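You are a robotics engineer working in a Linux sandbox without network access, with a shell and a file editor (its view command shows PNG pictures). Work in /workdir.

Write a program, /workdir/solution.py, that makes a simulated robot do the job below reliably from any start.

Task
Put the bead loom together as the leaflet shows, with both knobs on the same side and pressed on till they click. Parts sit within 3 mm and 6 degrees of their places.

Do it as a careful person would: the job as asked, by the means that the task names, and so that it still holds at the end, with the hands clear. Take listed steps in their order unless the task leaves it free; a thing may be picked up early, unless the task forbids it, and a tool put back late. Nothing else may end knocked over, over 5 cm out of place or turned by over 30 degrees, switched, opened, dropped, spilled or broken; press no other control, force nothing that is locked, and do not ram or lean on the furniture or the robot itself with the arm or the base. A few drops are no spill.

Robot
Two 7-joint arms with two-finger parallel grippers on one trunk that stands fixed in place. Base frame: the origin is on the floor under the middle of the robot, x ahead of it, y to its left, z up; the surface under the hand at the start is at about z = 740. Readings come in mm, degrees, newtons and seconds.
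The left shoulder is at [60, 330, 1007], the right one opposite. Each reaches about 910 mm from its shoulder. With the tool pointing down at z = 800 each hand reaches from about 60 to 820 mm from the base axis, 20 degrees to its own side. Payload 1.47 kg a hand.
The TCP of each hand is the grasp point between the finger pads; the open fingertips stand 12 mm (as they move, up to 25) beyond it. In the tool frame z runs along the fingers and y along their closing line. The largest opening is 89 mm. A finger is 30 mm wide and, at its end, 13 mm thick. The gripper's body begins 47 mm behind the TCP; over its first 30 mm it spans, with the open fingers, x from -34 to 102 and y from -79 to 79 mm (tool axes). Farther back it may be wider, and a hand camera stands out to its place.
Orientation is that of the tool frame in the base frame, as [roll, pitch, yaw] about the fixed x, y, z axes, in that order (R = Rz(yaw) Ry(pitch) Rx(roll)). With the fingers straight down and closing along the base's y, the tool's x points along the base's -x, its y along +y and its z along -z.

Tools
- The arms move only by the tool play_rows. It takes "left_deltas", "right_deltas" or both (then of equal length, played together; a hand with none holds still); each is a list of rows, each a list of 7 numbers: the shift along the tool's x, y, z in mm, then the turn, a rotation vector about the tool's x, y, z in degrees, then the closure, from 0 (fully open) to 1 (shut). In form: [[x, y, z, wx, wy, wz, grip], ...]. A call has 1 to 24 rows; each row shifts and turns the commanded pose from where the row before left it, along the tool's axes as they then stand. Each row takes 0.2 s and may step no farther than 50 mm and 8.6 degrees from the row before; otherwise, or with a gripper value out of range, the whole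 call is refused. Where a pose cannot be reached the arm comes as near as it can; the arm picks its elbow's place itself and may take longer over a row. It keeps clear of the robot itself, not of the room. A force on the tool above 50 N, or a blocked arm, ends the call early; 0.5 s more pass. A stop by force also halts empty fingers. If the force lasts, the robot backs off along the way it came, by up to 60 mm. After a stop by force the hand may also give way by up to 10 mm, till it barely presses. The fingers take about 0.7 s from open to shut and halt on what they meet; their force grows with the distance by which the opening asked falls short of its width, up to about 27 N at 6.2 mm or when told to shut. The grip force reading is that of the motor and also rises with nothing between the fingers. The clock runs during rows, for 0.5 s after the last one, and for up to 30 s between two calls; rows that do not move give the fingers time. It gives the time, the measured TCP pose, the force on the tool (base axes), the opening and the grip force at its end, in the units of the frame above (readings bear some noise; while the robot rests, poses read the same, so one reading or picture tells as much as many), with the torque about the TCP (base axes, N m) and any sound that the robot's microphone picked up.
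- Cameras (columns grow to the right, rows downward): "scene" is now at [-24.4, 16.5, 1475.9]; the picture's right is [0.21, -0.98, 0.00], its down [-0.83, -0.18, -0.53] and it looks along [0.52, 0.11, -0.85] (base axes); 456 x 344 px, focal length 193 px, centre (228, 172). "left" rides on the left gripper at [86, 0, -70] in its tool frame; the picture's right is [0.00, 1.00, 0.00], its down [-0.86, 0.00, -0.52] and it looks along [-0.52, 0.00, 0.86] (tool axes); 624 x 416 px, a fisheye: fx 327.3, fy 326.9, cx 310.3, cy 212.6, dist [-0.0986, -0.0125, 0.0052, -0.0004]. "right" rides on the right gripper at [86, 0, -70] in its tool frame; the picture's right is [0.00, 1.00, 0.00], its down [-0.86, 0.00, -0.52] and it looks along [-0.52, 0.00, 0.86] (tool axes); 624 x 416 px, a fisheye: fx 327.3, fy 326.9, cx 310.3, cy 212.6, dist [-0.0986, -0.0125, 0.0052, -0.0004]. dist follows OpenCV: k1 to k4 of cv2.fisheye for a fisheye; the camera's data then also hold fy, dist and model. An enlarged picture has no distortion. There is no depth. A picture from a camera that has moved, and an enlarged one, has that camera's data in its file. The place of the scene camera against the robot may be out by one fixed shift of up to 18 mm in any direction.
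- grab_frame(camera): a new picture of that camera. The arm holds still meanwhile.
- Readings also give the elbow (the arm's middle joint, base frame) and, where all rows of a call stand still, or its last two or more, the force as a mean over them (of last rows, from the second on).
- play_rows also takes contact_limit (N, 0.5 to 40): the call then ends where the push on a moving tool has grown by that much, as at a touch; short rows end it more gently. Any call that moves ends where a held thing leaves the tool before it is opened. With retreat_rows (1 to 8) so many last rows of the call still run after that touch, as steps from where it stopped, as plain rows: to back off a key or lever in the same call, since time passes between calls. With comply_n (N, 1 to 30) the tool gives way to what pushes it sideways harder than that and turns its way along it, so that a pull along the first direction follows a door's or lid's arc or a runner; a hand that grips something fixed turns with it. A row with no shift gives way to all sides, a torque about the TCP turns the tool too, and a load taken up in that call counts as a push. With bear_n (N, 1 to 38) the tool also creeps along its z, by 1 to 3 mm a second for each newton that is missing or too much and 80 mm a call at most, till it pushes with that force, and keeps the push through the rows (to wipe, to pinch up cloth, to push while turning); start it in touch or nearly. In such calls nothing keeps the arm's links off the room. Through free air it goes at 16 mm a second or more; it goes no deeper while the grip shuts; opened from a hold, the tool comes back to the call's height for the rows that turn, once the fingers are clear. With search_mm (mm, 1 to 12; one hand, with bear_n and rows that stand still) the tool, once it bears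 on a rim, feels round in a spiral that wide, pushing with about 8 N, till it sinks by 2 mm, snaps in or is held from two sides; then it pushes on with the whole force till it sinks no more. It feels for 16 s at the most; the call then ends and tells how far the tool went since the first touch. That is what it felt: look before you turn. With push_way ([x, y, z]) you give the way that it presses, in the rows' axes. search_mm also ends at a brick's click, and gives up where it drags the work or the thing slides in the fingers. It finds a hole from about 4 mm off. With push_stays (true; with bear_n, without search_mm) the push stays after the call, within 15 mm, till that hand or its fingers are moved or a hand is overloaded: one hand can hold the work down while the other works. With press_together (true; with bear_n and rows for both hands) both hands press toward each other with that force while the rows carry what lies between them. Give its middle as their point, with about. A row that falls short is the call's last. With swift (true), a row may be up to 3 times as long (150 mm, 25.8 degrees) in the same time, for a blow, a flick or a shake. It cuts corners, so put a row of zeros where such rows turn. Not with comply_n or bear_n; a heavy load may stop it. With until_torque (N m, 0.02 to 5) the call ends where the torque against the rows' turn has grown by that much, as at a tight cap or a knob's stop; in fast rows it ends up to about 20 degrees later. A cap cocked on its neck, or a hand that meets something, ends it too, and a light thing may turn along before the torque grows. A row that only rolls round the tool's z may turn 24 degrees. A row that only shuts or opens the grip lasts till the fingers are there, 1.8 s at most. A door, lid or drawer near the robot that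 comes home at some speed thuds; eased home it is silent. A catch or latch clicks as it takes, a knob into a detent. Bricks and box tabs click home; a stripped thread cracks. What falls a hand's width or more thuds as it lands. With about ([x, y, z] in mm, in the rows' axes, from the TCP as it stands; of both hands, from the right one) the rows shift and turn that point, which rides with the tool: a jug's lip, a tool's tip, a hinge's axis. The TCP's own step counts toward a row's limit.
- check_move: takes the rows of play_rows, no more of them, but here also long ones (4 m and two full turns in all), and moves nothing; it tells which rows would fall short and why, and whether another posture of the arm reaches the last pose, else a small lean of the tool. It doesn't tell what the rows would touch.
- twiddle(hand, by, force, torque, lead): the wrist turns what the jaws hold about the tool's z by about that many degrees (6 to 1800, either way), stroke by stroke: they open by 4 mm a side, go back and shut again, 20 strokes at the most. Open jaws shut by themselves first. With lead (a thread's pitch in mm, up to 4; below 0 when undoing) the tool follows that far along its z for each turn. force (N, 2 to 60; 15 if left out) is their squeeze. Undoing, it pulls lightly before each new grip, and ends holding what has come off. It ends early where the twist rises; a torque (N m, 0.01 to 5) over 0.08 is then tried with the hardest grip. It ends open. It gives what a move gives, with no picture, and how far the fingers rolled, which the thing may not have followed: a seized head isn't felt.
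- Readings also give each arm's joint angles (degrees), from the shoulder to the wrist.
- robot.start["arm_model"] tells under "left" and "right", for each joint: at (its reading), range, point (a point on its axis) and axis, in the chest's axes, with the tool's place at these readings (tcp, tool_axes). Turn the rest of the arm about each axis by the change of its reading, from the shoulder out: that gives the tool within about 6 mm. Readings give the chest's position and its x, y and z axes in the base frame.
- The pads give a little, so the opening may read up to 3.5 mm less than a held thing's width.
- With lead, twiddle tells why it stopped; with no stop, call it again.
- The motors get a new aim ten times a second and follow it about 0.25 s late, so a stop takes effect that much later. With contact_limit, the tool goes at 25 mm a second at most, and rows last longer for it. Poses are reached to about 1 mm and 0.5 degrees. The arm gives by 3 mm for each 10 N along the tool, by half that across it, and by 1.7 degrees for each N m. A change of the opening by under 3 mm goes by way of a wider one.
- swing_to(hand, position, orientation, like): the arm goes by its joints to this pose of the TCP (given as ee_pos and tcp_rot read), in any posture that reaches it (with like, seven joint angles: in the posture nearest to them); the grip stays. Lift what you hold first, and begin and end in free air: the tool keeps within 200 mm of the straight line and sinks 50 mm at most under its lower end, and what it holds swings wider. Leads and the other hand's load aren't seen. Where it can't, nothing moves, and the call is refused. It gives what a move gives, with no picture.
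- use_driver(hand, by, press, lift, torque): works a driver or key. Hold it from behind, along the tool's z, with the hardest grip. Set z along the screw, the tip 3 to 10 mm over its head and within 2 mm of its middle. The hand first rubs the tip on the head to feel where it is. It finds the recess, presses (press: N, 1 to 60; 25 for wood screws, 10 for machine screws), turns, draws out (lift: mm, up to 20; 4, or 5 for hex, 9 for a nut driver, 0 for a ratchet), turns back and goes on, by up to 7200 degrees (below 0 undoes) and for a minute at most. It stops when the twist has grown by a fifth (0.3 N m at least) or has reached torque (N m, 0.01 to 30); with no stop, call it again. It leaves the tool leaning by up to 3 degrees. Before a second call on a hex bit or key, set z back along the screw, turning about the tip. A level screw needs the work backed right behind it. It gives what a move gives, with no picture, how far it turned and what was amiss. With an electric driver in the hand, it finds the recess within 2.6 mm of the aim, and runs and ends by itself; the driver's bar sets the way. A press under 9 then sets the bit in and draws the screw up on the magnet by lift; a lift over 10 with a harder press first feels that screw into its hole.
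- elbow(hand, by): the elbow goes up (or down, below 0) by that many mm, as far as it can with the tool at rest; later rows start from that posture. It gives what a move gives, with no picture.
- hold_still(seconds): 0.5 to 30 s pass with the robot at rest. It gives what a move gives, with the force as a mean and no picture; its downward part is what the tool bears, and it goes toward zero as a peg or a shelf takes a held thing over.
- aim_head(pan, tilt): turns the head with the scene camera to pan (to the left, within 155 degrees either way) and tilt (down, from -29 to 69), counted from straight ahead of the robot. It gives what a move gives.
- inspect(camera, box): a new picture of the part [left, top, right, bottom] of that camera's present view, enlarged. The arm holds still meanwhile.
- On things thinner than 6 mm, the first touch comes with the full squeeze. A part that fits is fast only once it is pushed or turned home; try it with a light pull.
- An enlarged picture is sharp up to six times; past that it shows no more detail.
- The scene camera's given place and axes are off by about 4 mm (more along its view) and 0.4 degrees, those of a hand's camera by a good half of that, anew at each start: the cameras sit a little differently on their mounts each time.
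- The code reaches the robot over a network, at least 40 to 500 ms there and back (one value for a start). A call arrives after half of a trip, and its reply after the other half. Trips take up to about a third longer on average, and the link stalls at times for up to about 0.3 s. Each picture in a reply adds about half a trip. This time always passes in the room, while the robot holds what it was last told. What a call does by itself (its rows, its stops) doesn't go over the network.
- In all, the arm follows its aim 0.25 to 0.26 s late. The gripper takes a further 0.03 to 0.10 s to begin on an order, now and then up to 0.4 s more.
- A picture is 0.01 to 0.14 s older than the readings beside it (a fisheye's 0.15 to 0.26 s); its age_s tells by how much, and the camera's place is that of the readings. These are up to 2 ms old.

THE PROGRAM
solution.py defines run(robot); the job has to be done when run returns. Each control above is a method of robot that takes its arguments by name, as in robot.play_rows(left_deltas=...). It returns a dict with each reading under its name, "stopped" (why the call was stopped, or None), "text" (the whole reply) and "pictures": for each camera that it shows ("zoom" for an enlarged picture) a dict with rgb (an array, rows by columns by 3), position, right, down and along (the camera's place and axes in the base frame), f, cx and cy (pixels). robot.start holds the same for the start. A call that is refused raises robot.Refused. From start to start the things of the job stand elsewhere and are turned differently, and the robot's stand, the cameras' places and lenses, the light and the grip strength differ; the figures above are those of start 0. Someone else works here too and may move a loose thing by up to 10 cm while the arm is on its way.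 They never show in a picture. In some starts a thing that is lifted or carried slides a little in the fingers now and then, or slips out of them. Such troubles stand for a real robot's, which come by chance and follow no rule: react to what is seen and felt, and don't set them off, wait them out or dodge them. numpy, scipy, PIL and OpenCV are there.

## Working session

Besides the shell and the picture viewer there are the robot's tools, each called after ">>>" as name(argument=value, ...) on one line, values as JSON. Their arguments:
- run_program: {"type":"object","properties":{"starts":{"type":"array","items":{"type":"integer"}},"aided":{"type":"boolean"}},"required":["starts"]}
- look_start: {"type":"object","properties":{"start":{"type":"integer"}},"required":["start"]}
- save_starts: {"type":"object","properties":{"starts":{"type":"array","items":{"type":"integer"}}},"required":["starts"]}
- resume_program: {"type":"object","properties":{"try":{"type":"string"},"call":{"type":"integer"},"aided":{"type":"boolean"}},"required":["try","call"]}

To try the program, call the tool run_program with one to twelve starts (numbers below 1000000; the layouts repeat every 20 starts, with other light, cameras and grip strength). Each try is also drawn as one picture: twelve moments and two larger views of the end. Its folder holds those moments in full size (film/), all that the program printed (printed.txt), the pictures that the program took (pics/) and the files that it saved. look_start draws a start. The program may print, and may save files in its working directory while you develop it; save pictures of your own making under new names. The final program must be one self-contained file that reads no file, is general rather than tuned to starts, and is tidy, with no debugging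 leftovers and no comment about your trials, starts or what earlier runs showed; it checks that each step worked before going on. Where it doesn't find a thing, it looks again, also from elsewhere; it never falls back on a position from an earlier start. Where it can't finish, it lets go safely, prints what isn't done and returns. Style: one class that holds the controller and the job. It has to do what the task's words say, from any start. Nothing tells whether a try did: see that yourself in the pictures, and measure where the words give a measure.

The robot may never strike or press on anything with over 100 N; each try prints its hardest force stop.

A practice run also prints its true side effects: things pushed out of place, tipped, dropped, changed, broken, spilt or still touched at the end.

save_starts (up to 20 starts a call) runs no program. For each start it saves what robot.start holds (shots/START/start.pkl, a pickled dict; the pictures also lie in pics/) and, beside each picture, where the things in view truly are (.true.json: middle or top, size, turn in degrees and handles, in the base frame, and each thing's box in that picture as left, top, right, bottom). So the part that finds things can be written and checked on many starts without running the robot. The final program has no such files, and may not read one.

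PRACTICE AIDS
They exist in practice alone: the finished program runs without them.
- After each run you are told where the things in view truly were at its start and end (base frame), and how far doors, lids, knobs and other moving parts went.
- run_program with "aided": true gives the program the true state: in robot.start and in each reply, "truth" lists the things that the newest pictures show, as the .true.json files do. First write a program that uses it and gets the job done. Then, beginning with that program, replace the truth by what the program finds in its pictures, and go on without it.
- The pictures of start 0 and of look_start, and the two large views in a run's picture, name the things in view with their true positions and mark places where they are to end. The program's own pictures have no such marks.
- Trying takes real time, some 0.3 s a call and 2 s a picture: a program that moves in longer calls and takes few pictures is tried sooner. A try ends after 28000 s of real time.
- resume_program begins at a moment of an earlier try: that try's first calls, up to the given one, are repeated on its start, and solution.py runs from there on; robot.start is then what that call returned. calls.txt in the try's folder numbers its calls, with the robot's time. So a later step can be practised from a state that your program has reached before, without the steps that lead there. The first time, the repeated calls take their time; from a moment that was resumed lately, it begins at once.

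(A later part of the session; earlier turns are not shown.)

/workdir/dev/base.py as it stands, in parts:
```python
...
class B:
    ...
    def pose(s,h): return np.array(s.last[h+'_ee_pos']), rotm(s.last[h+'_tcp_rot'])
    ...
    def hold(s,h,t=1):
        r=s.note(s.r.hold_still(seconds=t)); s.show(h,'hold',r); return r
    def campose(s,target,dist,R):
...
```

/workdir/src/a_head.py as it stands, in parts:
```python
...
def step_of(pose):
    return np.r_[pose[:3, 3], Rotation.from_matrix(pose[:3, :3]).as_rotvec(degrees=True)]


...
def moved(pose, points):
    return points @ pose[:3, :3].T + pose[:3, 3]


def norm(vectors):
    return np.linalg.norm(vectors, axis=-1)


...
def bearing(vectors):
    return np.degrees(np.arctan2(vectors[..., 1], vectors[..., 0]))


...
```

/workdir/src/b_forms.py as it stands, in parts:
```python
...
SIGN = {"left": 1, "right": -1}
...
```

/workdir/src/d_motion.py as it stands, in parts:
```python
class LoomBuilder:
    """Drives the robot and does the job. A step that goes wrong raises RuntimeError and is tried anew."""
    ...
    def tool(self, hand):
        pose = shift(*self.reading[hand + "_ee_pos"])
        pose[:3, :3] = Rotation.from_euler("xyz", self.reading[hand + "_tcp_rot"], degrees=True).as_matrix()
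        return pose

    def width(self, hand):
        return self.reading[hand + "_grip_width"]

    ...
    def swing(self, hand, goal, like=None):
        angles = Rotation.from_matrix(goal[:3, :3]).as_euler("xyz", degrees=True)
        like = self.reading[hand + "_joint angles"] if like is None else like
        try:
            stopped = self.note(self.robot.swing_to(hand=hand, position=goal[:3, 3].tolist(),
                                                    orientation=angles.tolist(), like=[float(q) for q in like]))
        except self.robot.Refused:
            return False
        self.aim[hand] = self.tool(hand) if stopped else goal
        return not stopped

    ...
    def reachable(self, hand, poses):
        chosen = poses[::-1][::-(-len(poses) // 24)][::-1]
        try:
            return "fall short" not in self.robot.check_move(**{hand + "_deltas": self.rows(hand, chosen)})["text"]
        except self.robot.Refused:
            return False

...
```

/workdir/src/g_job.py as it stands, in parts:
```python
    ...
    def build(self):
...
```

```bash
cd /workdir; cat src/g_job.py; cat dev/truth.py dev/offl.py dev/mont.py; ls dev runs
```

```text
    # Handling

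    def withdraw(self, hand):
        """Lets go and draws the fingers out backwards."""
        self.held[hand] = None
        if self.asked[hand] == 0:
            self.set_opening(hand, min(self.width(hand) + SLACK, WIDEST))
        self.glide(hand, self.aim[hand] @ shift(z=-45), 9.0)

    def grasp(self, hand, part, tool, width):
        """Closes a hand on a part, looking before and after it lowers the fingers round it."""
        grip = inv(part.pose) @ tool
        self.set_opening(hand, width + SLACK)
        if not self.travel(hand, tool @ shift(z=-45), [tool]):
            self.shunned.append((hand, tool))
            raise RuntimeError(f"no way to the {part.kind}")
        for guarded in (True, False):
            before = part.pose
            if not self.measure(part, [self.shoot(hand, part)]):
                self.things.remove(part)
                raise RuntimeError(f"the {part.kind} is not where it was")
            change = step_of(inv(before) @ part.pose)
            if norm(change[:3]) > (9 if guarded else 4) or norm(change[3:]) > 12:
                raise RuntimeError(f"the {part.kind} lies otherwise than it seemed")
            if guarded:
                self.glide(hand, part.pose @ grip @ shift(z=-38))
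                if self.glide(hand, part.pose @ grip, 3.0, contact_limit=5):
                    self.shunned.append((hand, tool))
                    raise RuntimeError(f"the fingers met something at the {part.kind}")
        self.swing(hand, part.pose @ grip)
        self.set_opening(hand, 0)
        if abs(self.width(hand) - width + 0.7) > 3:
            self.shunned.append((hand, tool))
            raise RuntimeError(f"the fingers did not close squarely on the {part.kind}")
        return grip

    def pick(self, part, plan):
        hand = plan.hand
        self.park(OTHER[hand])
        part.in_tool = inv(self.grasp(hand, part, plan.tools[0], plan.width))
        part.width, self.held[hand] = plan.width, part
        rise = 12.0
        while rise < 60 and self.clearance([(part.form, shift(z=rise) @ part.pose)], self.obstacles()) < 10:
            rise += 6
        self.glide(hand, shift(z=rise) @ self.aim[hand], 6.0)
        self.check_hold(hand)

    def holds(self, hand):
        return self.width(hand) > self.held[hand].width - 4

    def check_hold(self, hand, *others):
        """Measures how the held part lies in the fingers, where it may have slid. Gives the view."""
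        part, tool = self.held[hand], self.tool(hand)
        if not self.holds(hand):
            raise RuntimeError(f"the {part.kind} slipped out")
        view = self.shoot(hand, part, *others)
        frame, known = tool @ shift(z=12), self.others_than(part)
        best = fit([view], part.form, part.pose, frame, (1.5, 0.3, 1.5, 0.3, 2, 0.5), known)
        if best.share < 0.6:
            noise = np.array([5, 0.3, 8, 0.5, 20, 0.5])
            poses = scattered(part.form, np.tile(part.pose, (600, 1, 1)), tool[:3, :3], 1.5 * noise, self.random)
            pose, _ = search([view], [evidence(view, part.form, [])], part.form, poses, tool[:3, :3], noise, self.random)
            best = max(best, fit([view], part.form, pose, frame, (6, 1, 6, 1, 10, 1), known), key=lambda one: one.share)
        if best.share > 0.35:
            part.pose, part.in_tool = best.pose, inv(tool) @ best.pose
        return view

    def place_plan(self, hand, slot):
        part = self.held[hand]
        grips = SimpleNamespace(tools=inv(part.in_tool)[None], widths=np.array([part.width]), costs=np.zeros(1))
        plan = next(self.plans(part.form, grips, [self.slot_stage(part, slot, grips)], self.only(hand)), None)
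        if not plan:
            raise RuntimeError(f"the {part.kind} cannot be set in as it is held")
        return inv(self.slot_pose(slot)) @ plan.tools[0] @ part.in_tool

    def tool_over(self, hand, slot, symmetry, height, aside=(0, 0)):
        """The tool's pose with the held part some mm out of its slot."""
        return self.slot_pose(slot) @ shift(*aside, height) @ symmetry @ inv(self.held[hand].in_tool)

    def height_over(self, hand, slot):
        return (inv(self.slot_pose(slot)) @ self.held[hand].pose)[2, 3]

    def place(self, hand, slot):
        part = self.held[hand]
        self.park(OTHER[hand])
        symmetry = self.place_plan(hand, slot)
        hover, home = (self.tool_over(hand, slot, symmetry, height) for height in (slot.depth + 14, 0))
        if not self.travel(hand, hover, [home]):
            self.shunned.append((hand, home))
            raise RuntimeError(f"no way to the {part.kind}'s place")
        if slot.host:
            self.steady(OTHER[hand], slot.host.part, self.load(hand, hover) + gripper(home, part.width + SLACK))
        for aside in ((0, 0), (0, 0), (1, 0), (-1, 0), (0, 1), (0, -1)):
            view = self.check_hold(hand) if slot.host else self.check_hold(hand, self.board)
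            if not slot.host and not self.measure(self.board, [view]):
                raise RuntimeError("the board is not where it was")
            symmetry = self.place_plan(hand, slot)
            self.glide(hand, self.tool_over(hand, slot, symmetry, slot.depth + 6, aside), 5.0)
            self.swing(hand, self.tool_over(hand, slot, symmetry, slot.depth + 2, aside))
            if self.insert(hand, slot, self.tool_over(hand, slot, symmetry, -2, aside)):
                break
            self.glide(hand, self.tool_over(hand, slot, symmetry, slot.depth + 10, aside), 5.0)
        else:
            raise RuntimeError(f"the {part.kind} does not go in")
        self.withdraw(hand)
        if slot.host:
            self.withdraw(OTHER[hand])
        part.slot, slot.part = slot, part
        part.pose = self.slot_pose(slot) @ symmetry
        view = self.shoot(hand, part, self.board)
        self.measure(self.board, [view])
        self.measure(part, [view], (2, 2, 1, 2, 2, 2))

    def insert(self, hand, slot, goal):
        """Pushes the held part gently into its slot, a knob on till it clicks, and tells whether it got home."""
        self.glide(hand, goal, 1.5, contact_limit=4)
        if slot.host:
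            while self.height_over(hand, slot) < 9 and "click" not in self.reading["text"]:
                push = norm(np.array(self.reading[hand + "_wrist_force"]))
                if push > 35 or self.height_over(hand, slot) < -6:
                    break
                self.play(hand, [shift(*-self.slot_pose(slot)[:3, 2]) @ self.aim[hand]])
        return self.holds(hand) and self.height_over(hand, slot) < 2

    def steady(self, hand, roller, busy):
        """Grips a roller in the loom so that it stays put while its knob is pressed on."""
        grips = roller.form.grips
        stage = self.stage(roller.form, grips, roller.pose, self.obstacles(roller) + busy)
        plan = next(self.plans(roller.form, grips, [stage], self.only(hand)), None)
        if not plan:
            raise RuntimeError("the roller cannot be held")
        self.grasp(hand, roller, plan.tools[0], plan.width)
        view = self.shoot(hand, roller, self.board)
        self.measure(self.board, [view])
        self.measure(roller, [view])

    # The job

    def add_slots(self, kind, depth, poses, hosts=(None, None)):
        slots = [SimpleNamespace(kind=kind, depth=depth, local=pose, host=host, part=None)
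                 for pose, host in zip(poses, hosts)]
        self.slots += slots
        return slots

    def lay_out(self):
        """Lists the parts' places on the board in the leaflet's order, and the knobs' on their rollers."""
        self.add_slots("pot", 8, [shift(z=6)])
        self.add_slots("side", 9.5, [shift(0, 38 * way, 14) for way in (1, -1)])
        rollers = self.add_slots("roller", 22, [shift(119.5 * way, 0, 50.8) @ turn(z=90) for way in (1, -1)])
        self.add_slots("knob", 13, [shift(45.5) @ turn(y=90)] * 2, rollers)
        self.add_slots("comb", 20, [shift(90.3 * way, 0, 58) @ turn(z=90) for way in (1, -1)])

    def choose_knob_side(self):
        """Turns the rollers' places so that the long pins point to the side where the knobs go on more easily."""
        costs = []
        for _ in range(2):
            costs.append(self.pairing([slot for slot in self.slots if slot.kind == "knob"])[1])
            self.reverse_rollers()
        if costs[1] < costs[0]:
            self.reverse_rollers()

    def reverse_rollers(self):
        for slot in self.slots:
            if slot.kind == "roller":
                slot.local = slot.local @ turn(z=180)

    def fill(self, slot):
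        hand = next((hand for hand, part in self.held.items() if part), None)
        if not hand:
            if slot.kind in self.missing():
                self.survey()
            if slot.kind == "roller" and not any(roller.slot for roller in self.all_of("roller")):
                self.choose_knob_side()
            parts, _ = self.pairing([other for other in self.slots if other.kind == slot.kind and not other.part])
            plan = self.direct_plan(parts[0], slot) if parts else None
            if not plan:
                raise RuntimeError(f"no {slot.kind} can be taken")
            self.pick(parts[0], plan)
            hand = plan.hand
        self.place(hand, slot)

    def recover(self):
        for hand, part in self.held.items():
            if part and not self.holds(hand):
                self.things.remove(part)
                self.held[hand] = None
            if not self.held[hand] and self.tool(hand)[2, 3] < self.table + 130:
                self.withdraw(hand)
                self.glide(hand, shift(z=50) @ self.aim[hand])

    def build(self):
        for hand in SIGN:
            self.glide(hand, shift(z=max(self.table + 330 - self.aim[hand][2, 3], 1)) @ self.aim[hand], 30.0)
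        views = self.survey()
        self.board = self.all_of("board")[0]
        self.add_stands()
        self.calibrate()
        self.remount(views)
        for thing in self.things:
            if thing.kind in ("pot", "side", "roller", "knob", "comb"):
                self.measure(thing, views)
        self.lay_out()
        for slot in self.slots:
            for _ in range(4):
                try:
                    self.fill(slot)
                    break
                except RuntimeError as trouble:
                    print(trouble)
                    self.recover()
            else:
                return
        for hand in SIGN:
            self.park(hand)


def run(robot):
    LoomBuilder(robot).build()
KIND={'loom board':'board','loom side':'side','warp roller':'roller','warp comb':'comb','sealed bead pot':'pot','roller knob':'knob','roller cradle':'cradle','side rest':'rest','loom leaflet':'leaflet'}
def true_pose(t):
    k=KIND[t['name']]; c=t.get('centre') or t.get('middle'); yaw=t['yaw']+{'comb':90,'roller':-90,'cradle':-90}.get(k,0)
    z={'side':750.5,'roller':761}.get(k,740)
    return k,shift(c[0],c[1],z)@turn(z=yaw)@shift(-5.5 if k=='roller' else 0)
def layout(i):
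    import re
    txt=open('/workdir/truth_all.txt').read().split('--- ')[1+i%20].splitlines()[1:]
    out=[]
    for l in txt:
        m=re.match(r'\s*([a-z ]+) (\[.*?\]) (\[.*?\]) (\S+)',l)
        if m: out.append(true_pose(dict(name=m[1],centre=eval(m[2]),yaw=float(m[4]))))
    return out
import pickle,glob,time,sys
for f in ('src/a_head.py','src/b_forms.py','src/c_vision.py','dev/truth.py'): exec(open('/workdir/'+f).read())
def mkview(l,tint=None):
    v=view_of(l['pic'])
    if tint is None:
        spots=np.array([(x,y,740.) for x in range(300,700,25) for y in range(-450,450,25)]); uv=project(v,spots); uv=uv[((uv>5)&(uv<(618,300))).all(1)]
        tint=np.median(chroma(lookup(v.rgb,uv)),0)
    v.labels=colour_labels(v.rgb,tint); v.blockers=gripper(l['tool'],l['width']); v.tint=tint; return v
PAL=np.array([(200,200,160),(255,255,255),(150,200,230),(40,120,200),(0,220,220),(0,120,255),(0,0,255),(255,0,0),(0,160,0),(0,0,0)],np.uint8)
def draw(v,items,s=1,lab=False):
    im=PAL[v.labels] if lab else np.clip(v.rgb,0,255).astype(np.uint8)[...,::-1].copy()
    im=cv2.resize(im,None,fx=s,fy=s,interpolation=cv2.INTER_CUBIC)
    for f,T in items:
        E=visible_edges(v,f,T,[(g,U) for g,U in items if U is not T])
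        for a in project(v,moved(T,E[:,0])): cv2.circle(im,tuple(np.round((a+.5)*s*16-8).astype(int)),10,(255,0,255),-1,cv2.LINE_AA,4)
    return im
def tile(ims,cols):
    h=max(i.shape[0] for i in ims); w=max(i.shape[1] for i in ims); W=np.zeros((h*-(-len(ims)//cols),w*cols,3),np.uint8)
    for k,i in enumerate(ims): W[k//cols*h:k//cols*h+i.shape[0],k%cols*w:k%cols*w+i.shape[1]]=i
    cv2.imwrite('/workdir/pics/z.png',W)
import sys,glob
from PIL import Image, ImageDraw
def mont(fs,out,cols=3,scale=1.0):
    ims=[Image.open(f).convert('RGB') for f in fs]
    w=int(max(i.size[0] for i in ims)*scale);h=int(max(i.size[1] for i in ims)*scale)
    W=Image.new('RGB',(w*min(cols,len(ims)),h*((len(ims)+cols-1)//cols)))
    for s,i in enumerate(ims):
        if scale!=1: i=i.resize((int(i.size[0]*scale),int(i.size[1]*scale)),Image.LANCZOS)
        ImageDraw.Draw(i).text((2,2),'/'.join(fs[s].split('/')[-3::2]),fill=(255,0,255))
        W.paste(i,((s%cols)*w,(s//cols)*h))
    W.save(out)
if __name__=='__main__':
    mont(sys.argv[3:],'/workdir/pics/z.png',int(sys.argv[1]),float(sys.argv[2]))
dev:
base.py
col.py
e1.py
e2.py
e3.py
e4.py
e5.py
e6.py
e7.py
e8.py
e9.py
fit2.py
fitboard.py
geom0.py
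mont.py
off.py
offl.py
rect.py
s1.py
t1.py
t2.py
t3.py
truth.py

runs:
002_start1
003_start17
004_start0
005_start0
006_start0
007_start0
008_start0
009_start0
010_start0
011_start1
012_start1
013_start0
013_start16
013_start19
013_start2
013_start4
013_start7
014_start0
014_start1
014_start2
014_start3
014_start4
014_start5
014_start6
014_start7
014_start8
014_start9
```

View /workdir/start0/pics/000_scene.png

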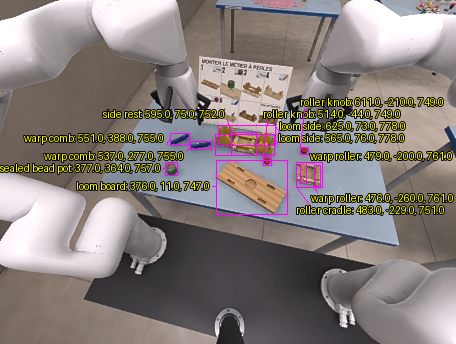

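```bash
cd /workdir; cat dev/s1.py; head -30 truth_all.txt; ls runs/014_start2; cat runs/014_start2/calls.txt | head -20; cat shots/2/pics/*scene*.true.json | head -60; ls pics
```

```text
import pickle,time
def run(robot):
    b=LoomBuilder(robot); log=[]
    def snap(h):
        r=robot.grab_frame(camera=h); log.append(dict(hand=h,pic=r['pictures'][h],tool=b.tool(h),width=b.width(h),truth=r.get('truth')))
        print(h,np.round(b.reading[h+'_joint angles']).astype(int).tolist(),b.reading['clock'],round(strain(h,b.tool(h)),2))
    for h in SIGN: log.append(dict(hand=h,pic=robot.start['pictures'][h],tool=b.tool(h),width=b.width(h),truth=robot.start.get('truth')))
    def vp(p,yaw,tilt,d): return shift(*p)@turn(z=yaw)@DOWN@turn(y=tilt)@shift(z=-d)@inv(LENS)
    for h in SIGN:
        s=SIGN[h]
        g=b.aim[h].copy(); g[2,3]=max(g[2,3],1070); b.glide(h,g,30)
    for h in SIGN:
        s=SIGN[h]
        print(b.travel(h,vp((440,380*s,740),90*s,0,430))); snap(h)
    for h in SIGN:
        s=SIGN[h]
        print(b.travel(h,vp((540,60*s,740),180,-5,430))); snap(h)
        b.park(h); print(np.round(b.reading[h+'_joint angles']).astype(int).tolist())
    pickle.dump(log,open('log.pkl','wb'))
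--- 0
   loom board [376.0, 11.0, 747.0] [280.0, 108.0, 14.0] -113.0 0 [740.0, 754.0] 
   loom side [565.0, 76.0, 778.0] [272.0, 12.0, 74.0] -93.0 0 [741.0, 814.0] 
   loom side [625.0, 73.0, 778.0] [272.0, 12.0, 74.0] -93.0 0 [741.0, 814.0] 
   roller cradle [483.0, -229.0, 751.0] [100.0, 94.0, 23.0] -93.0 0 [740.0, 763.0] 
   roller knob [514.0, -44.0, 749.0] [32.0, 32.0, 18.0] 174.0 0 [740.0, 758.0] 
   roller knob [611.0, -210.0, 749.0] [32.0, 32.0, 18.0] 148.0 0 [740.0, 758.0] 
   sealed bead pot [377.0, 364.0, 757.0] [48.0, 48.0, 34.0] 39.0 0 [740.0, 774.0] 
   side rest [595.0, 75.0, 752.0] [108.0, 100.0, 24.0] -93.0 0 [740.0, 764.0] 
   warp comb [537.0, 277.0, 755.0] [12.0, 96.0, 29.0] 25.0 0 [740.0, 769.0] 
   warp comb [551.0, 388.0, 755.0] [12.0, 96.0, 29.0] -135.0 0 [740.0, 769.0] 
   warp roller [476.0, -260.0, 761.0] [22.0, 22.0, 105.0] -93.0 90 [748.0, 774.0] 
   warp roller [479.0, -200.0, 761.0] [22.0, 22.0, 105.0] -93.0 90 [748.0, 774.0] 
--- 1
   loom board [467.0, -75.0, 747.0] [280.0, 108.0, 14.0] -87.0 0 [740.0, 754.0] 
   loom side [571.0, -59.0, 778.0] [272.0, 12.0, 74.0] -90.0 0 [741.0, 814.0] 
   loom side [631.0, -59.0, 778.0] [272.0, 12.0, 74.0] -90.0 0 [741.0, 814.0] 
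   roller cradle [534.0, -313.0, 751.0] [100.0, 94.0, 23.0] -95.0 0 [740.0, 763.0] 
   roller knob [364.0, 9.0, 749.0] [32.0, 32.0, 18.0] -145.0 0 [740.0, 758.0] 
   roller knob [506.0, -467.0, 749.0] [32.0, 32.0, 18.0] -36.0 0 [740.0, 758.0] 
   sealed bead pot [423.0, 282.0, 757.0] [48.0, 48.0, 34.0] 8.0 0 [740.0, 774.0] 
   side rest [601.0, -59.0, 752.0] [108.0, 100.0, 24.0] -90.0 0 [740.0, 764.0] 
   warp comb [462.0, 153.0, 755.0] [12.0, 96.0, 29.0] -69.0 0 [740.0, 769.0] 
   warp comb [639.0, 215.0, 755.0] [12.0, 96.0, 29.0] 121.0 0 [740.0, 769.0] 
   warp roller [526.0, -344.0, 761.0] [22.0, 22.0, 105.0] -95.0 90 [748.0, 774.0] 
   warp roller [531.0, -284.0, 761.0] [22.0, 22.0, 105.0] -95.0 90 [748.0, 774.0] 
--- 2
   loom board [367.0, 3.0, 747.0] [280.0, 108.0, 14.0] -100.0 0 [740.0, 754.0] 
   loom leaflet [733.0, 92.0, 873.0] [420.0, 193.0, 265.0] -91.0 0 [740.0, 1005.0] 
   loom side [524.0, 18.0, 778.0] [272.0, 12.0, 74.0] -84.0 0 [741.0, 814.0] 
calls.txt
film
film.png
log.pkl
pics
printed.txt
solution.py
1 0.8 s play_rows
2 2.5 s play_rows
3 2.7 s check_move
4 8.2 s play_rows
5 9.2 s play_rows
6 9.3 s grab_frame
7 9.6 s check_move
8 15.2 s play_rows
9 16.1 s play_rows
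10 16.2 s grab_frame
11 16.6 s check_move
12 21.8 s play_rows
13 22.1 s grab_frame
14 22.4 s check_move
15 27.9 s play_rows
16 29.0 s play_rows
17 29.2 s check_move
18 34.5 s play_rows
19 34.7 s grab_frame
20 35.0 s check_move
{"time_s": 0.0, "things": [{"name": "loom board", "centre": [367.0, 3.0, 747.0], "size": [280.0, 108.0, 14.0], "yaw": -100.0, "tilt": 0, "foot_top_z": [740.0, 754.0], "box": [195, 169, 268, 207]}, {"name": "loom side", "centre": [524.0, 18.0, 778.0], "size": [272.0, 12.0, 74.0], "yaw": -84.0, "tilt": 0, "foot_top_z": [741.0, 814.0], "box": [199, 145, 262, 159]}, {"name": "warp roller", "centre": [532.0, -237.0, 761.0], "size": [22.0, 22.0, 105.0], "yaw": -88.0, "tilt": 90, "foot_top_z": [748.0, 774.0], "box": [284, 146, 291, 166]}, {"name": "warp comb", "centre": [462.0, 240.0, 755.0], "size": [12.0, 96.0, 29.0], "yaw": 0.0, "tilt": 0, "foot_top_z": [740.0, 769.0], "box": [167, 162, 190, 168]}, {"name": "loom side", "centre": [583.0, 24.0, 778.0], "size": [272.0, 12.0, 74.0], "yaw": -84.0, "tilt": 0, "foot_top_z": [741.0, 814.0], "box": [199, 135, 260, 149]}, {"name": "warp roller", "centre": [535.0, -297.0, 761.0], "size": [22.0, 22.0, 105.0], "yaw": -88.0, "tilt": 90, "foot_top_z": [748.0, 774.0], "box": [297, 146, 305, 166]}, {"name": "warp comb", "centre": [521.0, 259.0, 755.0], "size": [12.0, 96.0, 29.0], "yaw": -3.0, "tilt": 0, "foot_top_z": [740.0, 769.0], "box": [166, 151, 188, 157]}, {"name": "sealed bead pot", "centre": [502.0, 381.0, 757.0], "size": [48.0, 48.0, 34.0], "yaw": 7.0, "tilt": 0, "foot_top_z": [740.0, 774.0], "box": [142, 149, 155, 162]}, {"name": "roller knob", "centre": [427.0, -188.0, 749.0], "size": [32.0, 32.0, 18.0], "yaw": 52.0, "tilt": 0, "foot_top_z": [740.0, 758.0], "box": [274, 172, 282, 180]}, {"name": "roller knob",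 "centre": [319.0, -215.0, 749.0], "size": [32.0, 32.0, 18.0], "yaw": 125.0, "tilt": 0, "foot_top_z": [740.0, 758.0], "box": [283, 196, 292, 205]}, {"name": "roller cradle", "centre": [539.0, -266.0, 751.0], "size": [100.0, 94.0, 23.0], "yaw": -88.0, "tilt": 0, "foot_top_z": [740.0, 763.0], "box": [281, 147, 307, 166]}, {"name": "side rest", "centre": [553.0, 21.0, 752.0], "size": [108.0, 100.0, 24.0], "yaw": -84.0, "tilt": 0, "foot_top_z": [740.0, 764.0], "box": [218, 140, 243, 161]}, {"name": "loom leaflet", "centre": [733.0, 92.0, 873.0], "size": [420.0, 193.0, 265.0], "yaw": -91.0, "tilt": 0, "foot_top_z": [740.0, 1005.0], "box": [171, 67, 267, 139]}]}all_scene.png
z.png
z2.png
```

```bash
cd /workdir; cat > dev/dbg.py <<'EOF'

import pickle as _pk, time as _tm, traceback as _tb, functools as _ft, copy as _cp
_KIND={'loom board':'board','loom side':'side','warp roller':'roller','warp comb':'comb','sealed bead pot':'pot','roller knob':'knob','roller cradle':'stand','side rest':'stand','loom leaflet':'leaflet'}
_T=open('trace.txt','w'); _depth=[0]; _B=[None]; _calls=[0]; _truth={}; _views=[]
np.set_printoptions(precision=1,suppress=True,linewidth=200)
def tr(*a):
    b=_B[0]
    print('%3d %6.1f %5.0f '%(_calls[0],b.reading['clock'] if b else 0,_tm.process_time())+'  '*_depth[0]+' '.join(str(x) for x in a),file=_T,flush=True)
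def fp(p):
    if isinstance(p,np.ndarray) and p.shape==(4,4):
        return '<%.1f %.1f %.1f|%.1f %.1f %.1f>'%(*p[:3,3],*Rotation.from_matrix(p[:3,:3]).as_euler('xyz',degrees=True))
    if isinstance(p,SimpleNamespace):
        if hasattr(p,'local'): return 'slot:'+p.kind+fp(p.local)
        if hasattr(p,'kind'): return p.kind+fp(p.pose)
        if hasattr(p,'share'): return 'fit(%.2f,%d)'%(p.share,p.count)+fp(p.pose)
        if hasattr(p,'cost'): return 'plan(%s,%.1f,w%d,grip%s,%s)'%(p.hand,p.cost,p.width,fp(p.grip),' '.join(fp(t) for t in p.tools))
        if hasattr(p,'rgb'): return 'view#%d'%getattr(p,'num',-1)
        return 'ns'
    if isinstance(p,(list,tuple)): return '['+','.join(fp(x) for x in p[:4])+('..' if len(p)>4 else '')+']'
    if isinstance(p,(float,np.floating)): return '%.2f'%p
    if isinstance(p,np.ndarray) and p.size>9: return 'arr%s'%(p.shape,)
    return str(p)
class Spy:
    def __init__(s,r): s._r=r; s.start=r.start; s.Refused=r.Refused
    def __getattr__(s,n):
        f=getattr(s._r,n)
        def g(**k):
            _calls[0]+=1
            try: r=f(**k)
            except s._r.Refused as e:
                tr('REFUSED',n,str(e)[:200]); raise
            if r.get('truth'): _truth['now']=r['truth']
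            t=r['text']
            if n=='check_move':
                if 'fall short' in t: tr('check:',t[:260].replace('\n',' '))
            elif n in('play_rows','swing_to','hold_still'):
                for h in SIGN:
                    if h+'_deltas' in k or k.get('hand')==h:
                        tr('.',n[:5],h,len(k.get(h+'_deltas',[])),{a:b for a,b in k.items() if a[-6:]!='deltas' and a not in('hand','position','orientation','like')} or '',np.array(r[h+'_ee_pos']),np.array(r[h+'_tcp_rot']),'F',np.array(r[h+'_wrist_force']),'w',r[h+'_grip_width'],'q',np.round(r[h+'_joint angles']).astype(int).tolist(),('STOP '+str(r['stopped'])) if r['stopped'] else '',*[l for l in t.splitlines() if any(w in l.lower() for w in('sound','click','thud','hear'))])
            return r
        return g
def terr(th):
    c=moved(th.pose,th.form.middle); ts=[t for t in _truth.get('now',[]) if _KIND.get(t['name'])==th.kind]
    if not ts: return ''
    t=min(ts,key=lambda t:norm(np.array(t.get('centre') or t.get('middle'))-c))
    return 'err%s yaw %s/%.1f tilt %s'%(c-np.array(t.get('centre') or t.get('middle')),t['yaw'],bearing(th.pose[:,0]),t['tilt'])
def _wrap(name,quiet=False):
    f=getattr(LoomBuilder,name,None)
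    if not f: return
    def g(self,*a,**k):
        if not quiet: tr('>',name,*[fp(x) for x in a],*['%s=%s'%(x,fp(y)) for x,y in k.items()])
        _depth[0]+=1
        try: r=f(self,*a,**k)
        except RuntimeError as e:
            _depth[0]-=1; tr('!',name,e); raise
        _depth[0]-=1
        if name=='shoot':
            r.num=len(_views); _views.append(0)
            _pk.dump(dict(view={x:(np.uint8(np.clip(y,0,255)) if x=='rgb' else y) for x,y in vars(r).items() if x!='blockers'},tools={h:(self.tool(h),self.width(h)) for h in SIGN},things=[(t.kind,t.pose,bool(t.slot)) for t in self.things],truth=_truth.get('now'),call=_calls[0]),open('v%03d.pkl'%r.num,'wb'))
        extra=''
        if name=='measure': extra=fp(a[0])+terr(a[0])
        if name=='check_hold' and self.held[a[0]]: extra=fp(self.held[a[0]].in_tool)+terr(self.held[a[0]])
        if name=='find' and r: extra=fp(self.things[-1])+terr(self.things[-1])
        if name=='calibrate': extra=str([step_of(m).round(2).tolist() for m in self.mount.values()])+' table %.2f'%self.table
        if r is not None or extra: tr('<',name,fp(r),extra)
        return r
    setattr(LoomBuilder,name,g)
for _n in 'travel park look_at measure find survey calibrate withdraw grasp pick check_hold place insert steady fill recover choose_knob_side pairing hand_over lay_down examine verify press seek regrasp inspect_loom settle'.split(): _wrap(_n)
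for _n in 'shoot direct_plan'.split(): _wrap(_n,True)
_fit=fit
def fit(*a,**k):
    r=_fit(*a,**k); tr('fit',fp(r)); return r
_print=print
def run(robot):
    b=LoomBuilder(Spy(robot)); _B[0]=b
    if robot.start.get('truth'): _truth['now']=robot.start['truth']
    try: b.build()
    except Exception:
        _tb.print_exc(file=_T); print(_tb.format_exc()[-600:])
    print('clock',b.reading['clock'],'cpu',round(_tm.process_time()),'calls',_calls[0])
    _T.flush()
EOF
cat > mk.sh <<'EOF'
#!/bin/bash
cd /workdir
cat src/a_head.py src/b_forms.py src/c_vision.py src/d_motion.py src/e_look.py src/f_plan.py src/g_job.py > final.py
if [ "$1" = final ]; then cp final.py solution.py; else cat final.py dev/dbg.py $1 > solution.py; fi
python -m pyflakes final.py 2>/dev/null; python -c "import ast;ast.parse(open('/workdir/solution.py').read())"; wc -l final.py
EOF
chmod +x mk.sh; ./mk.sh; time python -c "exec(open('solution.py').read())"; rm -f trace.txt
```

```text
1143 final.py
real	0m4.805s
user	0m4.727s
sys	0m0.189s
```

>>> run_program(starts=[2], aided=true)

```text
start 2: the program ran to its end; ended at 692 s after 347 calls; force stops 0; side effects: none; picture: runs/015_start2/film.png
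truly, at the start (base frame, mm): loom board middle [367.0, 3.0, 747.0], turned -100.0 degrees; loom side middle [524.0, 18.0, 778.0], turned -84.0 degrees; warp roller middle [532.0, -237.0, 761.0], turned -88.0 degrees; warp comb middle [462.0, 240.0, 755.0], turned 0.0 degrees; loom side middle [583.0, 24.0, 778.0], turned -84.0 degrees; warp roller middle [535.0, -297.0, 761.0], turned -88.0 degrees; warp comb middle [521.0, 259.0, 755.0], turned -3.0 degrees; sealed bead pot middle [502.0, 381.0, 757.0], turned 7.0 degrees; roller knob middle [427.0, -188.0, 749.0], turned 52.0 degrees; roller knob middle [319.0, -215.0, 749.0], turned 125.0 degrees; roller cradle middle [539.0, -266.0, 751.0], turned -88.0 degrees; side rest middle [553.0, 21.0, 752.0], turned -84.0 degrees; loom leaflet middle [733.0, 92.0, 873.0], turned -91.0 degrees
truly, at the end (base frame, mm): loom board middle [360.0, 3.0, 747.0], turned -100.0 degrees; loom side middle [322.0, 9.0, 781.0], turned -100.0 degrees; warp roller middle [386.0, 119.0, 791.0], turned 80.0 degrees; warp comb middle [375.0, 91.0, 813.0], turned 80.0 degrees; loom side middle [397.0, -4.0, 781.0], turned -100.0 degrees; warp roller middle [346.0, -116.0, 791.0], turned 81.0 degrees; warp comb middle [345.0, -86.0, 813.0], turned 80.0 degrees; sealed bead pot middle [360.0, 3.0, 761.0], turned 58.0 degrees; roller knob middle [395.0, -124.0, 791.0], turned -99.0 degrees; roller knob middle [434.0, 111.0, 791.0], turned 81.0 degrees; roller cradle middle [539.0, -267.0, 751.0], turned -88.0 degrees
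solution.py:1162: UserWarning: Gimbal lock detected. Setting third angle to zero since it is not possible to uniquely determine all angles.
  if isinstance(p,(list,tuple)): return '['+','.join(fp(x) for x in p[:4])+('..' if len(p)>4 else '')+']'
solution.py:1194: UserWarning: Gimbal lock detected. Setting third angle to zero since it is not possible to uniquely determine all angles.
  if not quiet: tr('>',name,*[fp(x) for x in a],*['%s=%s'%(x,fp(y)) for x,y in k.items()])
clock 691.7 cpu 144 calls 347
```

View /workdir/runs/015_start2/film.png

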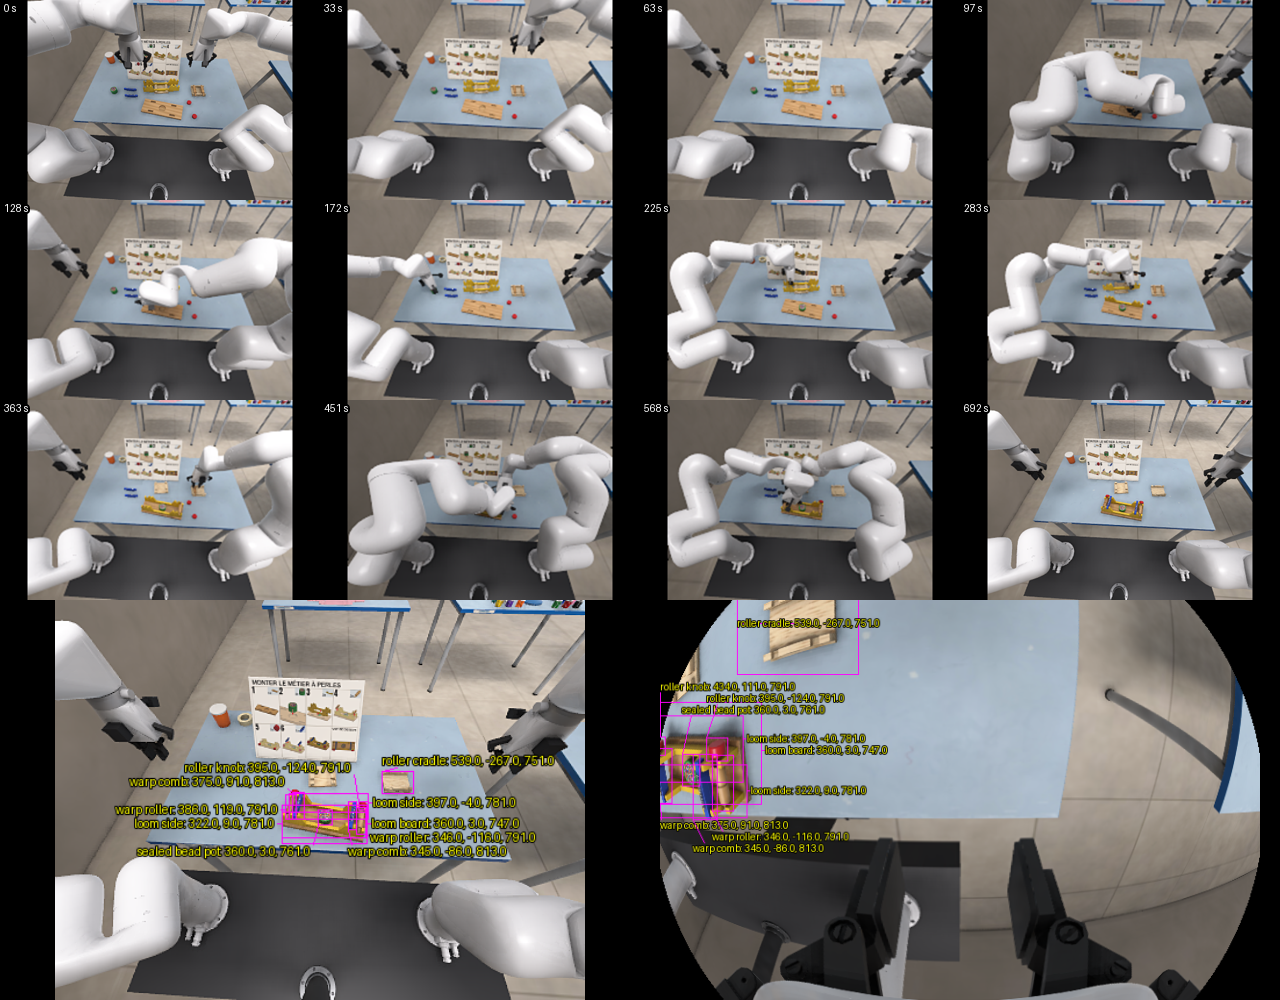

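```bash
cd /workdir; grep -v "fit fit\|\. play_\|travel\|look_at\|shoot\|park" runs/015_start2/trace.txt | cut -c1-210 | head -120
```

```text
  2    2.5     4 > survey
 28   64.0     5   > find leaflet [view#0,view#1,view#2,view#3] arr(12571, 2)
 28   64.0     7   < find True leaflet<736.6 92.3 740.0|-0.0 0.0 -90.7>
 28   64.0     7   > find cup [view#0,view#1,view#2,view#3] arr(12571, 2)
 28   64.0     7   < find True cup<855.7 503.5 740.0|0.0 -0.0 -66.1>
 28   64.0     7   > find board [view#0,view#1,view#2,view#3] arr(12571, 2)
 28   64.0     8   < find True board<367.6 3.2 740.0|-0.0 -0.0 -99.9>err[ 0.6  0.2 -0. ] yaw -100.0/-99.9 tilt 0
 28   64.0     8   > find pot [view#0,view#1,view#2,view#3] arr(12571, 2)
 28   64.0     8   < find True pot<502.0 382.0 740.0|-0.0 -0.0 133.9>err[0. 1. 0.] yaw 7.0/133.9 tilt 0
 28   64.0     8   > find side [view#0,view#1,view#2,view#3] arr(12571, 2)
 28   64.0    10   < find True side<524.8 17.3 750.5|0.0 -0.0 -84.6>err[ 0.8 -0.7 -0.3] yaw -84.0/-84.6 tilt 0
 28   64.0    10   > find side [view#0,view#1,view#2,view#3] arr(12571, 2)
 28   64.0    12   < find True side<583.9 23.0 750.5|0.0 -0.0 -84.6>err[ 0.9 -1.  -0.3] yaw -84.0/-84.6 tilt 0
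 28   64.0    12   > find knob [view#0,view#1,view#2,view#3] arr(12571, 2)
 28   64.0    13   < find True knob<427.7 -188.3 740.0|0.0 -0.0 -94.2>err[ 0.7 -0.3  0. ] yaw 52.0/-94.2 tilt 0
 28   64.0    13   > find knob [view#0,view#1,view#2,view#3] arr(12571, 2)
 28   64.0    14   < find True knob<319.0 -214.8 740.0|0.0 0.0 -109.2>err[0.  0.2 0. ] yaw 125.0/-109.2 tilt 0
 28   64.0    14   > find comb [view#0,view#1,view#2,view#3] arr(12571, 2)
 28   64.0    15   < find True comb<522.0 259.7 740.0|0.0 -0.0 86.8>err[ 1.   0.7 -0.5] yaw -3.0/86.8 tilt 0
 28   64.0    15   > find comb [view#0,view#1,view#2,view#3] arr(12571, 2)
 28   64.0    16   < find True comb<462.7 239.6 740.0|-0.0 -0.0 90.1>err[ 0.7 -0.4 -0.5] yaw 0.0/90.1 tilt 0
 28   64.0    16   > find roller [view#0,view#1,view#2,view#3] arr(12571, 2)
 28   64.0    17   < find True roller<539.7 -296.7 761.0|0.0 0.0 1.5>err[10.7  0.5 -0. ] yaw -88.0/1.5 tilt 90
 28   64.0    17   > find roller [view#0,view#1,view#2,view#3] arr(12571, 2)
 28   64.0    18   < find True roller<539.1 -236.9 761.0|-0.0 -0.0 -177.0>err[ 1.1 -0.2 -0. ] yaw -88.0/-177.0 tilt 90
 28   64.0    18 < survey [view#0,view#1,view#2,view#3] 
 28   64.0    18 > calibrate
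 62  149.8    24   > measure board<367.8 3.6 740.1|0.0 0.0 -99.8> [view#4,view#5,view#6,view#7..]
 62  149.8    25   < measure True board<367.8 3.7 740.1|0.0 0.0 -99.8>err[0.8 0.6 0.1] yaw -100.0/-99.8 tilt 0
 62  149.8    25 < calibrate True [[0.36, -1.69, 0.74, 0.03, -0.14, -0.04], [0.29, 1.51, -2.43, 0.15, -0.05, -0.05]] table 740.09
 62  149.8    25 > measure pot<502.0 382.0 740.1|-0.0 -0.0 133.9> [view#0,view#1,view#2,view#3]
 62  149.8    25 < measure True pot<502.8 381.8 740.1|0.0 -0.0 133.5>err[0.8 0.8 0.1] yaw 7.0/133.5 tilt 0
 62  149.8    25 > measure side<524.8 17.3 750.6|0.0 -0.0 -84.6> [view#0,view#1,view#2,view#3]
 62  149.8    26 < measure True side<524.5 17.8 750.6|0.1 -0.0 -84.3>err[ 0.5 -0.2 -0.2] yaw -84.0/-84.3 tilt 0
 62  149.8    26 > measure side<583.9 23.0 750.6|0.0 -0.0 -84.6> [view#0,view#1,view#2,view#3]
 62  149.8    26 < measure True side<584.1 23.6 750.6|0.0 -0.0 -84.3>err[ 1.1 -0.4 -0.2] yaw -84.0/-84.3 tilt 0
 62  149.8    26 > measure knob<427.7 -188.3 740.1|0.0 -0.0 -94.2> [view#0,view#1,view#2,view#3]
 62  149.8    27 < measure True knob<428.1 -188.2 740.1|-0.0 -0.0 -94.9>err[ 1.1 -0.2  0.1] yaw 52.0/-94.9 tilt 0
 62  149.8    27 > measure knob<319.0 -214.8 740.1|0.0 0.0 -109.2> [view#0,view#1,view#2,view#3]
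 62  149.8    27 < measure True knob<320.1 -215.4 740.1|0.0 0.0 -107.1>err[ 1.1 -0.4  0.1] yaw 125.0/-107.1 tilt 0
 62  149.8    27 > measure comb<522.0 259.7 740.1|0.0 -0.0 86.8> [view#0,view#1,view#2,view#3]
 62  149.8    27 < measure True comb<521.9 259.2 740.1|0.0 -0.0 86.5>err[ 0.9  0.2 -0.4] yaw -3.0/86.5 tilt 0
 62  149.8    27 > measure comb<462.7 239.6 740.1|-0.0 -0.0 90.1> [view#0,view#1,view#2,view#3]
 62  149.8    27 < measure True comb<463.1 240.7 740.1|-0.0 0.0 89.8>err[ 1.1  0.7 -0.4] yaw 0.0/89.8 tilt 0
 62  149.8    27 > measure roller<539.7 -296.7 761.1|0.0 0.0 1.5> [view#0,view#1,view#2,view#3]
 62  149.8    28 < measure True roller<541.7 -298.2 761.1|180.0 -0.0 -178.1>err[ 0.7 -1.4  0.1] yaw -88.0/-178.1 tilt 90
 62  149.8    28 > measure roller<539.1 -236.9 761.1|-0.0 -0.0 -177.0> [view#0,view#1,view#2,view#3]
 62  149.8    28 < measure True roller<539.2 -236.4 761.1|-0.0 -0.0 -176.4>err[1.2 0.2 0.1] yaw -88.0/-176.4 tilt 90
 62  149.8    28 > fill slot:pot<0.0 0.0 6.0|0.0 0.0 0.0>
 62  149.8    28   > pairing [slot:pot<0.0 0.0 6.0|0.0 0.0 0.0>]
 62  149.8    31     < direct_plan plan(left,0.8,w48,grip<-0.0 0.0 37.2|180.0 0.0 180.0>,<502.8 381.8 777.3|180.0 0.0 -46.5> <367.7 3.6 783.3|-180.0 0.0 -99.8>) 
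 62  149.8    31   < pairing [[pot<502.8 381.8 740.1|0.0 -0.0 133.5>],0.76] 
 62  149.8    34   < direct_plan plan(left,0.8,w48,grip<-0.0 0.0 37.2|180.0 0.0 180.0>,<502.8 381.8 777.3|180.0 0.0 -46.5> <367.7 3.6 783.3|-180.0 0.0 -99.8>) 
 62  149.8    34   > pick pot<502.8 381.8 740.1|0.0 -0.0 133.5> plan(left,0.8,w48,grip<-0.0 0.0 37.2|180.0 0.0 180.0>,<502.8 381.8 777.3|180.0 0.0 -46.5> <367.7 3.6 783.3|-180.0 0.0 -99.8>)
 62  149.8    34     > grasp left pot<502.8 381.8 740.1|0.0 -0.0 133.5> <502.8 381.8 777.3|180.0 0.0 -46.5> 48
 66  166.8    35       > measure pot<502.8 381.8 740.1|0.0 -0.0 133.5> [view#12]
 66  166.8    35       < measure True pot<502.2 381.4 740.1|-0.0 0.0 133.6>err[0.1 0.4 0.1] yaw 7.0/133.6 tilt 0
 69  171.7    35       > measure pot<502.2 381.4 740.1|-0.0 0.0 133.6> [view#13]
 69  171.7    35       < measure True pot<502.4 381.5 740.1|-0.0 0.1 134.1>err[0.4 0.5 0.2] yaw 7.0/134.1 tilt 0
 70  171.7    35       . swing left 0  [501.9 381.9 777.4] [179.9   0.1 -46. ] F [ 0.1  0.4 -0.6] w 60.6 q [104, -42, -109, 130, -56, 50, -14] 
 71  175.2    35     < grasp <0.0 0.0 37.2|-180.0 0.0 -180.0> 
 72  176.3    35     > check_hold left
 73  176.3    36     < check_hold view#14 <0.7 -0.3 37.0|179.9 -1.0 180.0>err[ 0.4 -0.1  0.3] yaw 7.0/134.0 tilt 0
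 73  176.3    36   > place left slot:pot<0.0 0.0 6.0|0.0 0.0 0.0>
 76  184.5    36     > check_hold left board<367.8 3.7 740.1|0.0 0.0 -99.8>
 77  184.5    37     < check_hold view#15 <0.8 -0.4 37.4|179.9 -0.7 180.0>err[ 0.2  0.2 -0.1] yaw 58.0/-175.0 tilt 1
 77  184.5    37     > measure board<367.8 3.7 740.1|0.0 0.0 -99.8> [view#15]
 77  184.5    37     < measure True board<367.7 3.8 740.1|-0.0 0.0 -99.9>err[0.7 0.7 0.1] yaw -100.0/-99.9 tilt 0
 79  186.9    37     . swing left 0  [367.5   2.7 793.9] [-180.     0.9    5. ] F [-0.3  0.7 -0.7] w 47.3 q [164, -29, -117, 130, -38, 43, 79] 
 79  187.8    37     > insert left slot:pot<0.0 0.0 6.0|0.0 0.0 0.0> <367.4 3.3 781.5|179.9 0.7 5.1>
 80  190.5    37     < insert True 
 80  190.5    37     > withdraw left
 83  193.4    38     > measure board<367.7 3.8 740.1|-0.0 0.0 -99.9> [view#16]
 83  193.4    38     < measure True board<367.8 3.8 740.1|-0.0 0.0 -99.9>err[0.8 0.8 0.1] yaw -100.0/-99.9 tilt 0
 83  193.4    38     > measure pot<367.8 3.8 746.1|-0.0 -0.0 -174.9> [view#16] [2,2,1,2..]
 83  193.4    38     < measure True pot<368.7 3.5 744.2|0.2 0.9 -174.9>err[0.4 0.5 0.2] yaw 58.0/-174.9 tilt 0
 83  193.4    38 > fill slot:side<0.0 38.0 14.0|0.0 0.0 0.0>
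 83  193.4    38   > pairing [slot:side<0.0 38.0 14.0|0.0 0.0 0.0>,slot:side<0.0 -38.0 14.0|0.0 0.0 0.0>]
 83  193.4    42     < direct_plan plan(left,1.5,w12,grip<76.0 0.0 46.7|180.0 0.0 180.0>,<517.0 93.4 797.3|-179.9 -0.0 -84.3> <418.3 72.1 800.8|180.0 0.0 -99.9>) 
 83  193.4    45     < direct_plan plan(left,1.7,w12,grip<71.7 0.0 45.3|180.0 -15.0 0.0>,<531.5 -53.6 795.9|-179.9 -15.0 -84.4> <318.1 -60.4 799.4|180.0 -15.0 -99.8>) 
 83  193.4    48     < direct_plan plan(left,1.5,w12,grip<76.0 0.0 46.7|180.0 0.0 180.0>,<576.6 99.2 797.3|-180.0 -0.0 -84.3> <418.3 72.1 800.8|180.0 0.0 -99.9>) 
 83  193.4    52     < direct_plan plan(left,1.7,w12,grip<86.4 0.0 47.1|180.0 15.0 180.0>,<575.6 109.6 797.7|-180.0 15.0 -84.3> <345.2 95.4 801.3|180.0 15.0 -99.9>) 
 83  193.4    52   < pairing [[side<584.1 23.6 750.6|0.0 -0.0 -84.3>,side<524.5 17.8 750.6|0.1 -0.0 -84.3>],3.18] 
 83  193.4    55   < direct_plan plan(left,1.5,w12,grip<76.0 0.0 46.7|180.0 0.0 180.0>,<576.6 99.2 797.3|-180.0 -0.0 -84.3> <418.3 72.1 800.8|180.0 0.0 -99.9>) 
 83  193.4    55   > pick side<584.1 23.6 750.6|0.0 -0.0 -84.3> plan(left,1.5,w12,grip<76.0 0.0 46.7|180.0 0.0 180.0>,<576.6 99.2 797.3|-180.0 -0.0 -84.3> <418.3 72.1 800.8|180.0 0.0 -99.9>)
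 83  193.4    55     > grasp left side<584.1 23.6 750.6|0.0 -0.0 -84.3> <576.6 99.2 797.3|-180.0 -0.0 -84.3> 12
 87  217.7    55       > measure side<584.1 23.6 750.6|0.0 -0.0 -84.3> [view#17]
 87  217.7    55       < measure True side<583.5 24.1 750.6|0.0 -0.0 -84.6>err[ 0.4  0.2 -0.2] yaw -84.0/-84.6 tilt 0
 90  222.7    56       > measure side<583.5 24.1 750.6|0.0 -0.0 -84.6> [view#18]
 90  222.7    56       < measure True side<583.6 24.6 750.6|0.0 -0.0 -84.5>err[ 0.6  0.6 -0.2] yaw -84.0/-84.5 tilt 0
 91  222.7    56       . swing left 0  [576.5 100.2 796.8] [-179.9   -0.2  -84.5] F [ 0.1  0.3 -0.2] w 24.4 q [152, -56, -114, 101, -57, 64, -27] 
 92  225.7    56     < grasp <-76.0 -0.0 46.7|180.0 0.0 -0.0> 
 93  227.2    56     > check_hold left
 94  227.2    56     < check_hold view#19 <74.8 0.1 48.4|-180.0 -0.9 0.1>err[-0.2  1.8 -1.3] yaw -85.0/-84.6 tilt 0
 94  227.2    56   > place left slot:side<0.0 38.0 14.0|0.0 0.0 0.0>
 96  233.0    57     > check_hold left board<367.8 3.8 740.1|-0.0 0.0 -99.9>
 97  233.0    57     < check_hold view#20 <74.9 -0.3 48.7|-180.0 -1.3 -0.1>err[ 0.5  1.3 -1.2] yaw -100.0/-99.4 tilt 1
 97  233.0    57     > measure board<367.8 3.8 740.1|-0.0 0.0 -99.9> [view#20]
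 97  233.0    57     < measure True board<367.7 3.4 740.1|-0.0 0.0 -99.8>err[0.7 0.4 0.1] yaw -100.0/-99.8 tilt 0
 99  235.1    57     . swing left 0  [418.3  72.  813.1] [-179.8   -1.2 -100. ] F [ 0.2  0.7 -1.2] w 11.9 q [138, -47, -98, 130, -57, 57, -25] 
 99  236.0    57     > insert left slot:side<0.0 38.0 14.0|0.0 0.0 0.0> <417.9 71.9 799.1|179.9 -1.2 -99.8>
100  237.6    57     < insert False 
101  238.9    57     > check_hold left board<367.7 3.4 740.1|-0.0 0.0 -99.8>
102  238.9    58     < check_hold view#21 <75.3 -0.2 48.3|-180.0 -1.2 -0.0>err[ 0.6  0.6 -0.9] yaw -100.0/-100.0 tilt 1
102  238.9    58     > measure board<367.7 3.4 740.1|-0.0 0.0 -99.8> [view#21]
102  238.9    58     < measure True board<367.8 2.4 740.1|-0.0 0.0 -99.9>err[-0.2 -0.6  0.1] yaw -100.0/-99.9 tilt 0
104  240.7    58     . swing left 0  [418.9  71.1 812.4] [180.   -1.1 -99.9] F [ 0.7  0.3 -0.7] w 11.9 q [139, -47, -99, 130, -57, 57, -25] 
104  241.8    58     > insert left slot:side<0.0 38.0 14.0|0.0 0.0 0.0> <418.3 71.1 798.8|180.0 -1.2 -99.9>
105  243.3    58     < insert False 
106  244.6    58     > check_hold left board<367.8 2.4 740.1|-0.0 0.0 -99.9>
107  244.6    59     < check_hold view#22 <75.3 -0.2 48.1|180.0 -1.4 -0.1>err[ 0.6  0.1 -0.2] yaw -100.0/-100.0 tilt 1
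107  244.6    59     > measure board<367.8 2.4 740.1|-0.0 0.0 -99.9> [view#22]
107  244.6    59     < measure True board<368.0 3.0 740.1|-0.0 0.0 -99.9>err[ 1.  -0.   0.1] yaw -100.0/-99.9 tilt 0
109  246.4    59     . swing left 0  [418.3  70.8 811.6] [-179.8   -1.3  -99.9] F [ 0.   0.  -1.3] w 11.9 q [138, -46, -99, 130, -57, 57, -25] 
109  247.3    59     > insert left slot:side<0.0 38.0 14.0|0.0 0.0 0.0> <418.3 70.8 798.4|180.0 -1.4 -99.9>
110  248.8    59     < insert False 
111  250.1    59     > check_hold left board<368.0 3.0 740.1|-0.0 0.0 -99.9>
112  250.1    59     < check_hold view#23 <75.5 -0.2 48.9|-180.0 -1.7 -0.0>err[-0.2 -0.3 -1.4] yaw -100.0/-99.9 tilt 1
112  250.1    59     > measure board<368.0 3.0 740.1|-0.0 0.0 -99.9> [view#23]
112  250.1    59     < measure True board<368.0 2.6 740.1|-0.0 0.0 -99.9>err[ 1.  -0.4  0.1] yaw -100.0/-99.9 tilt 0
```

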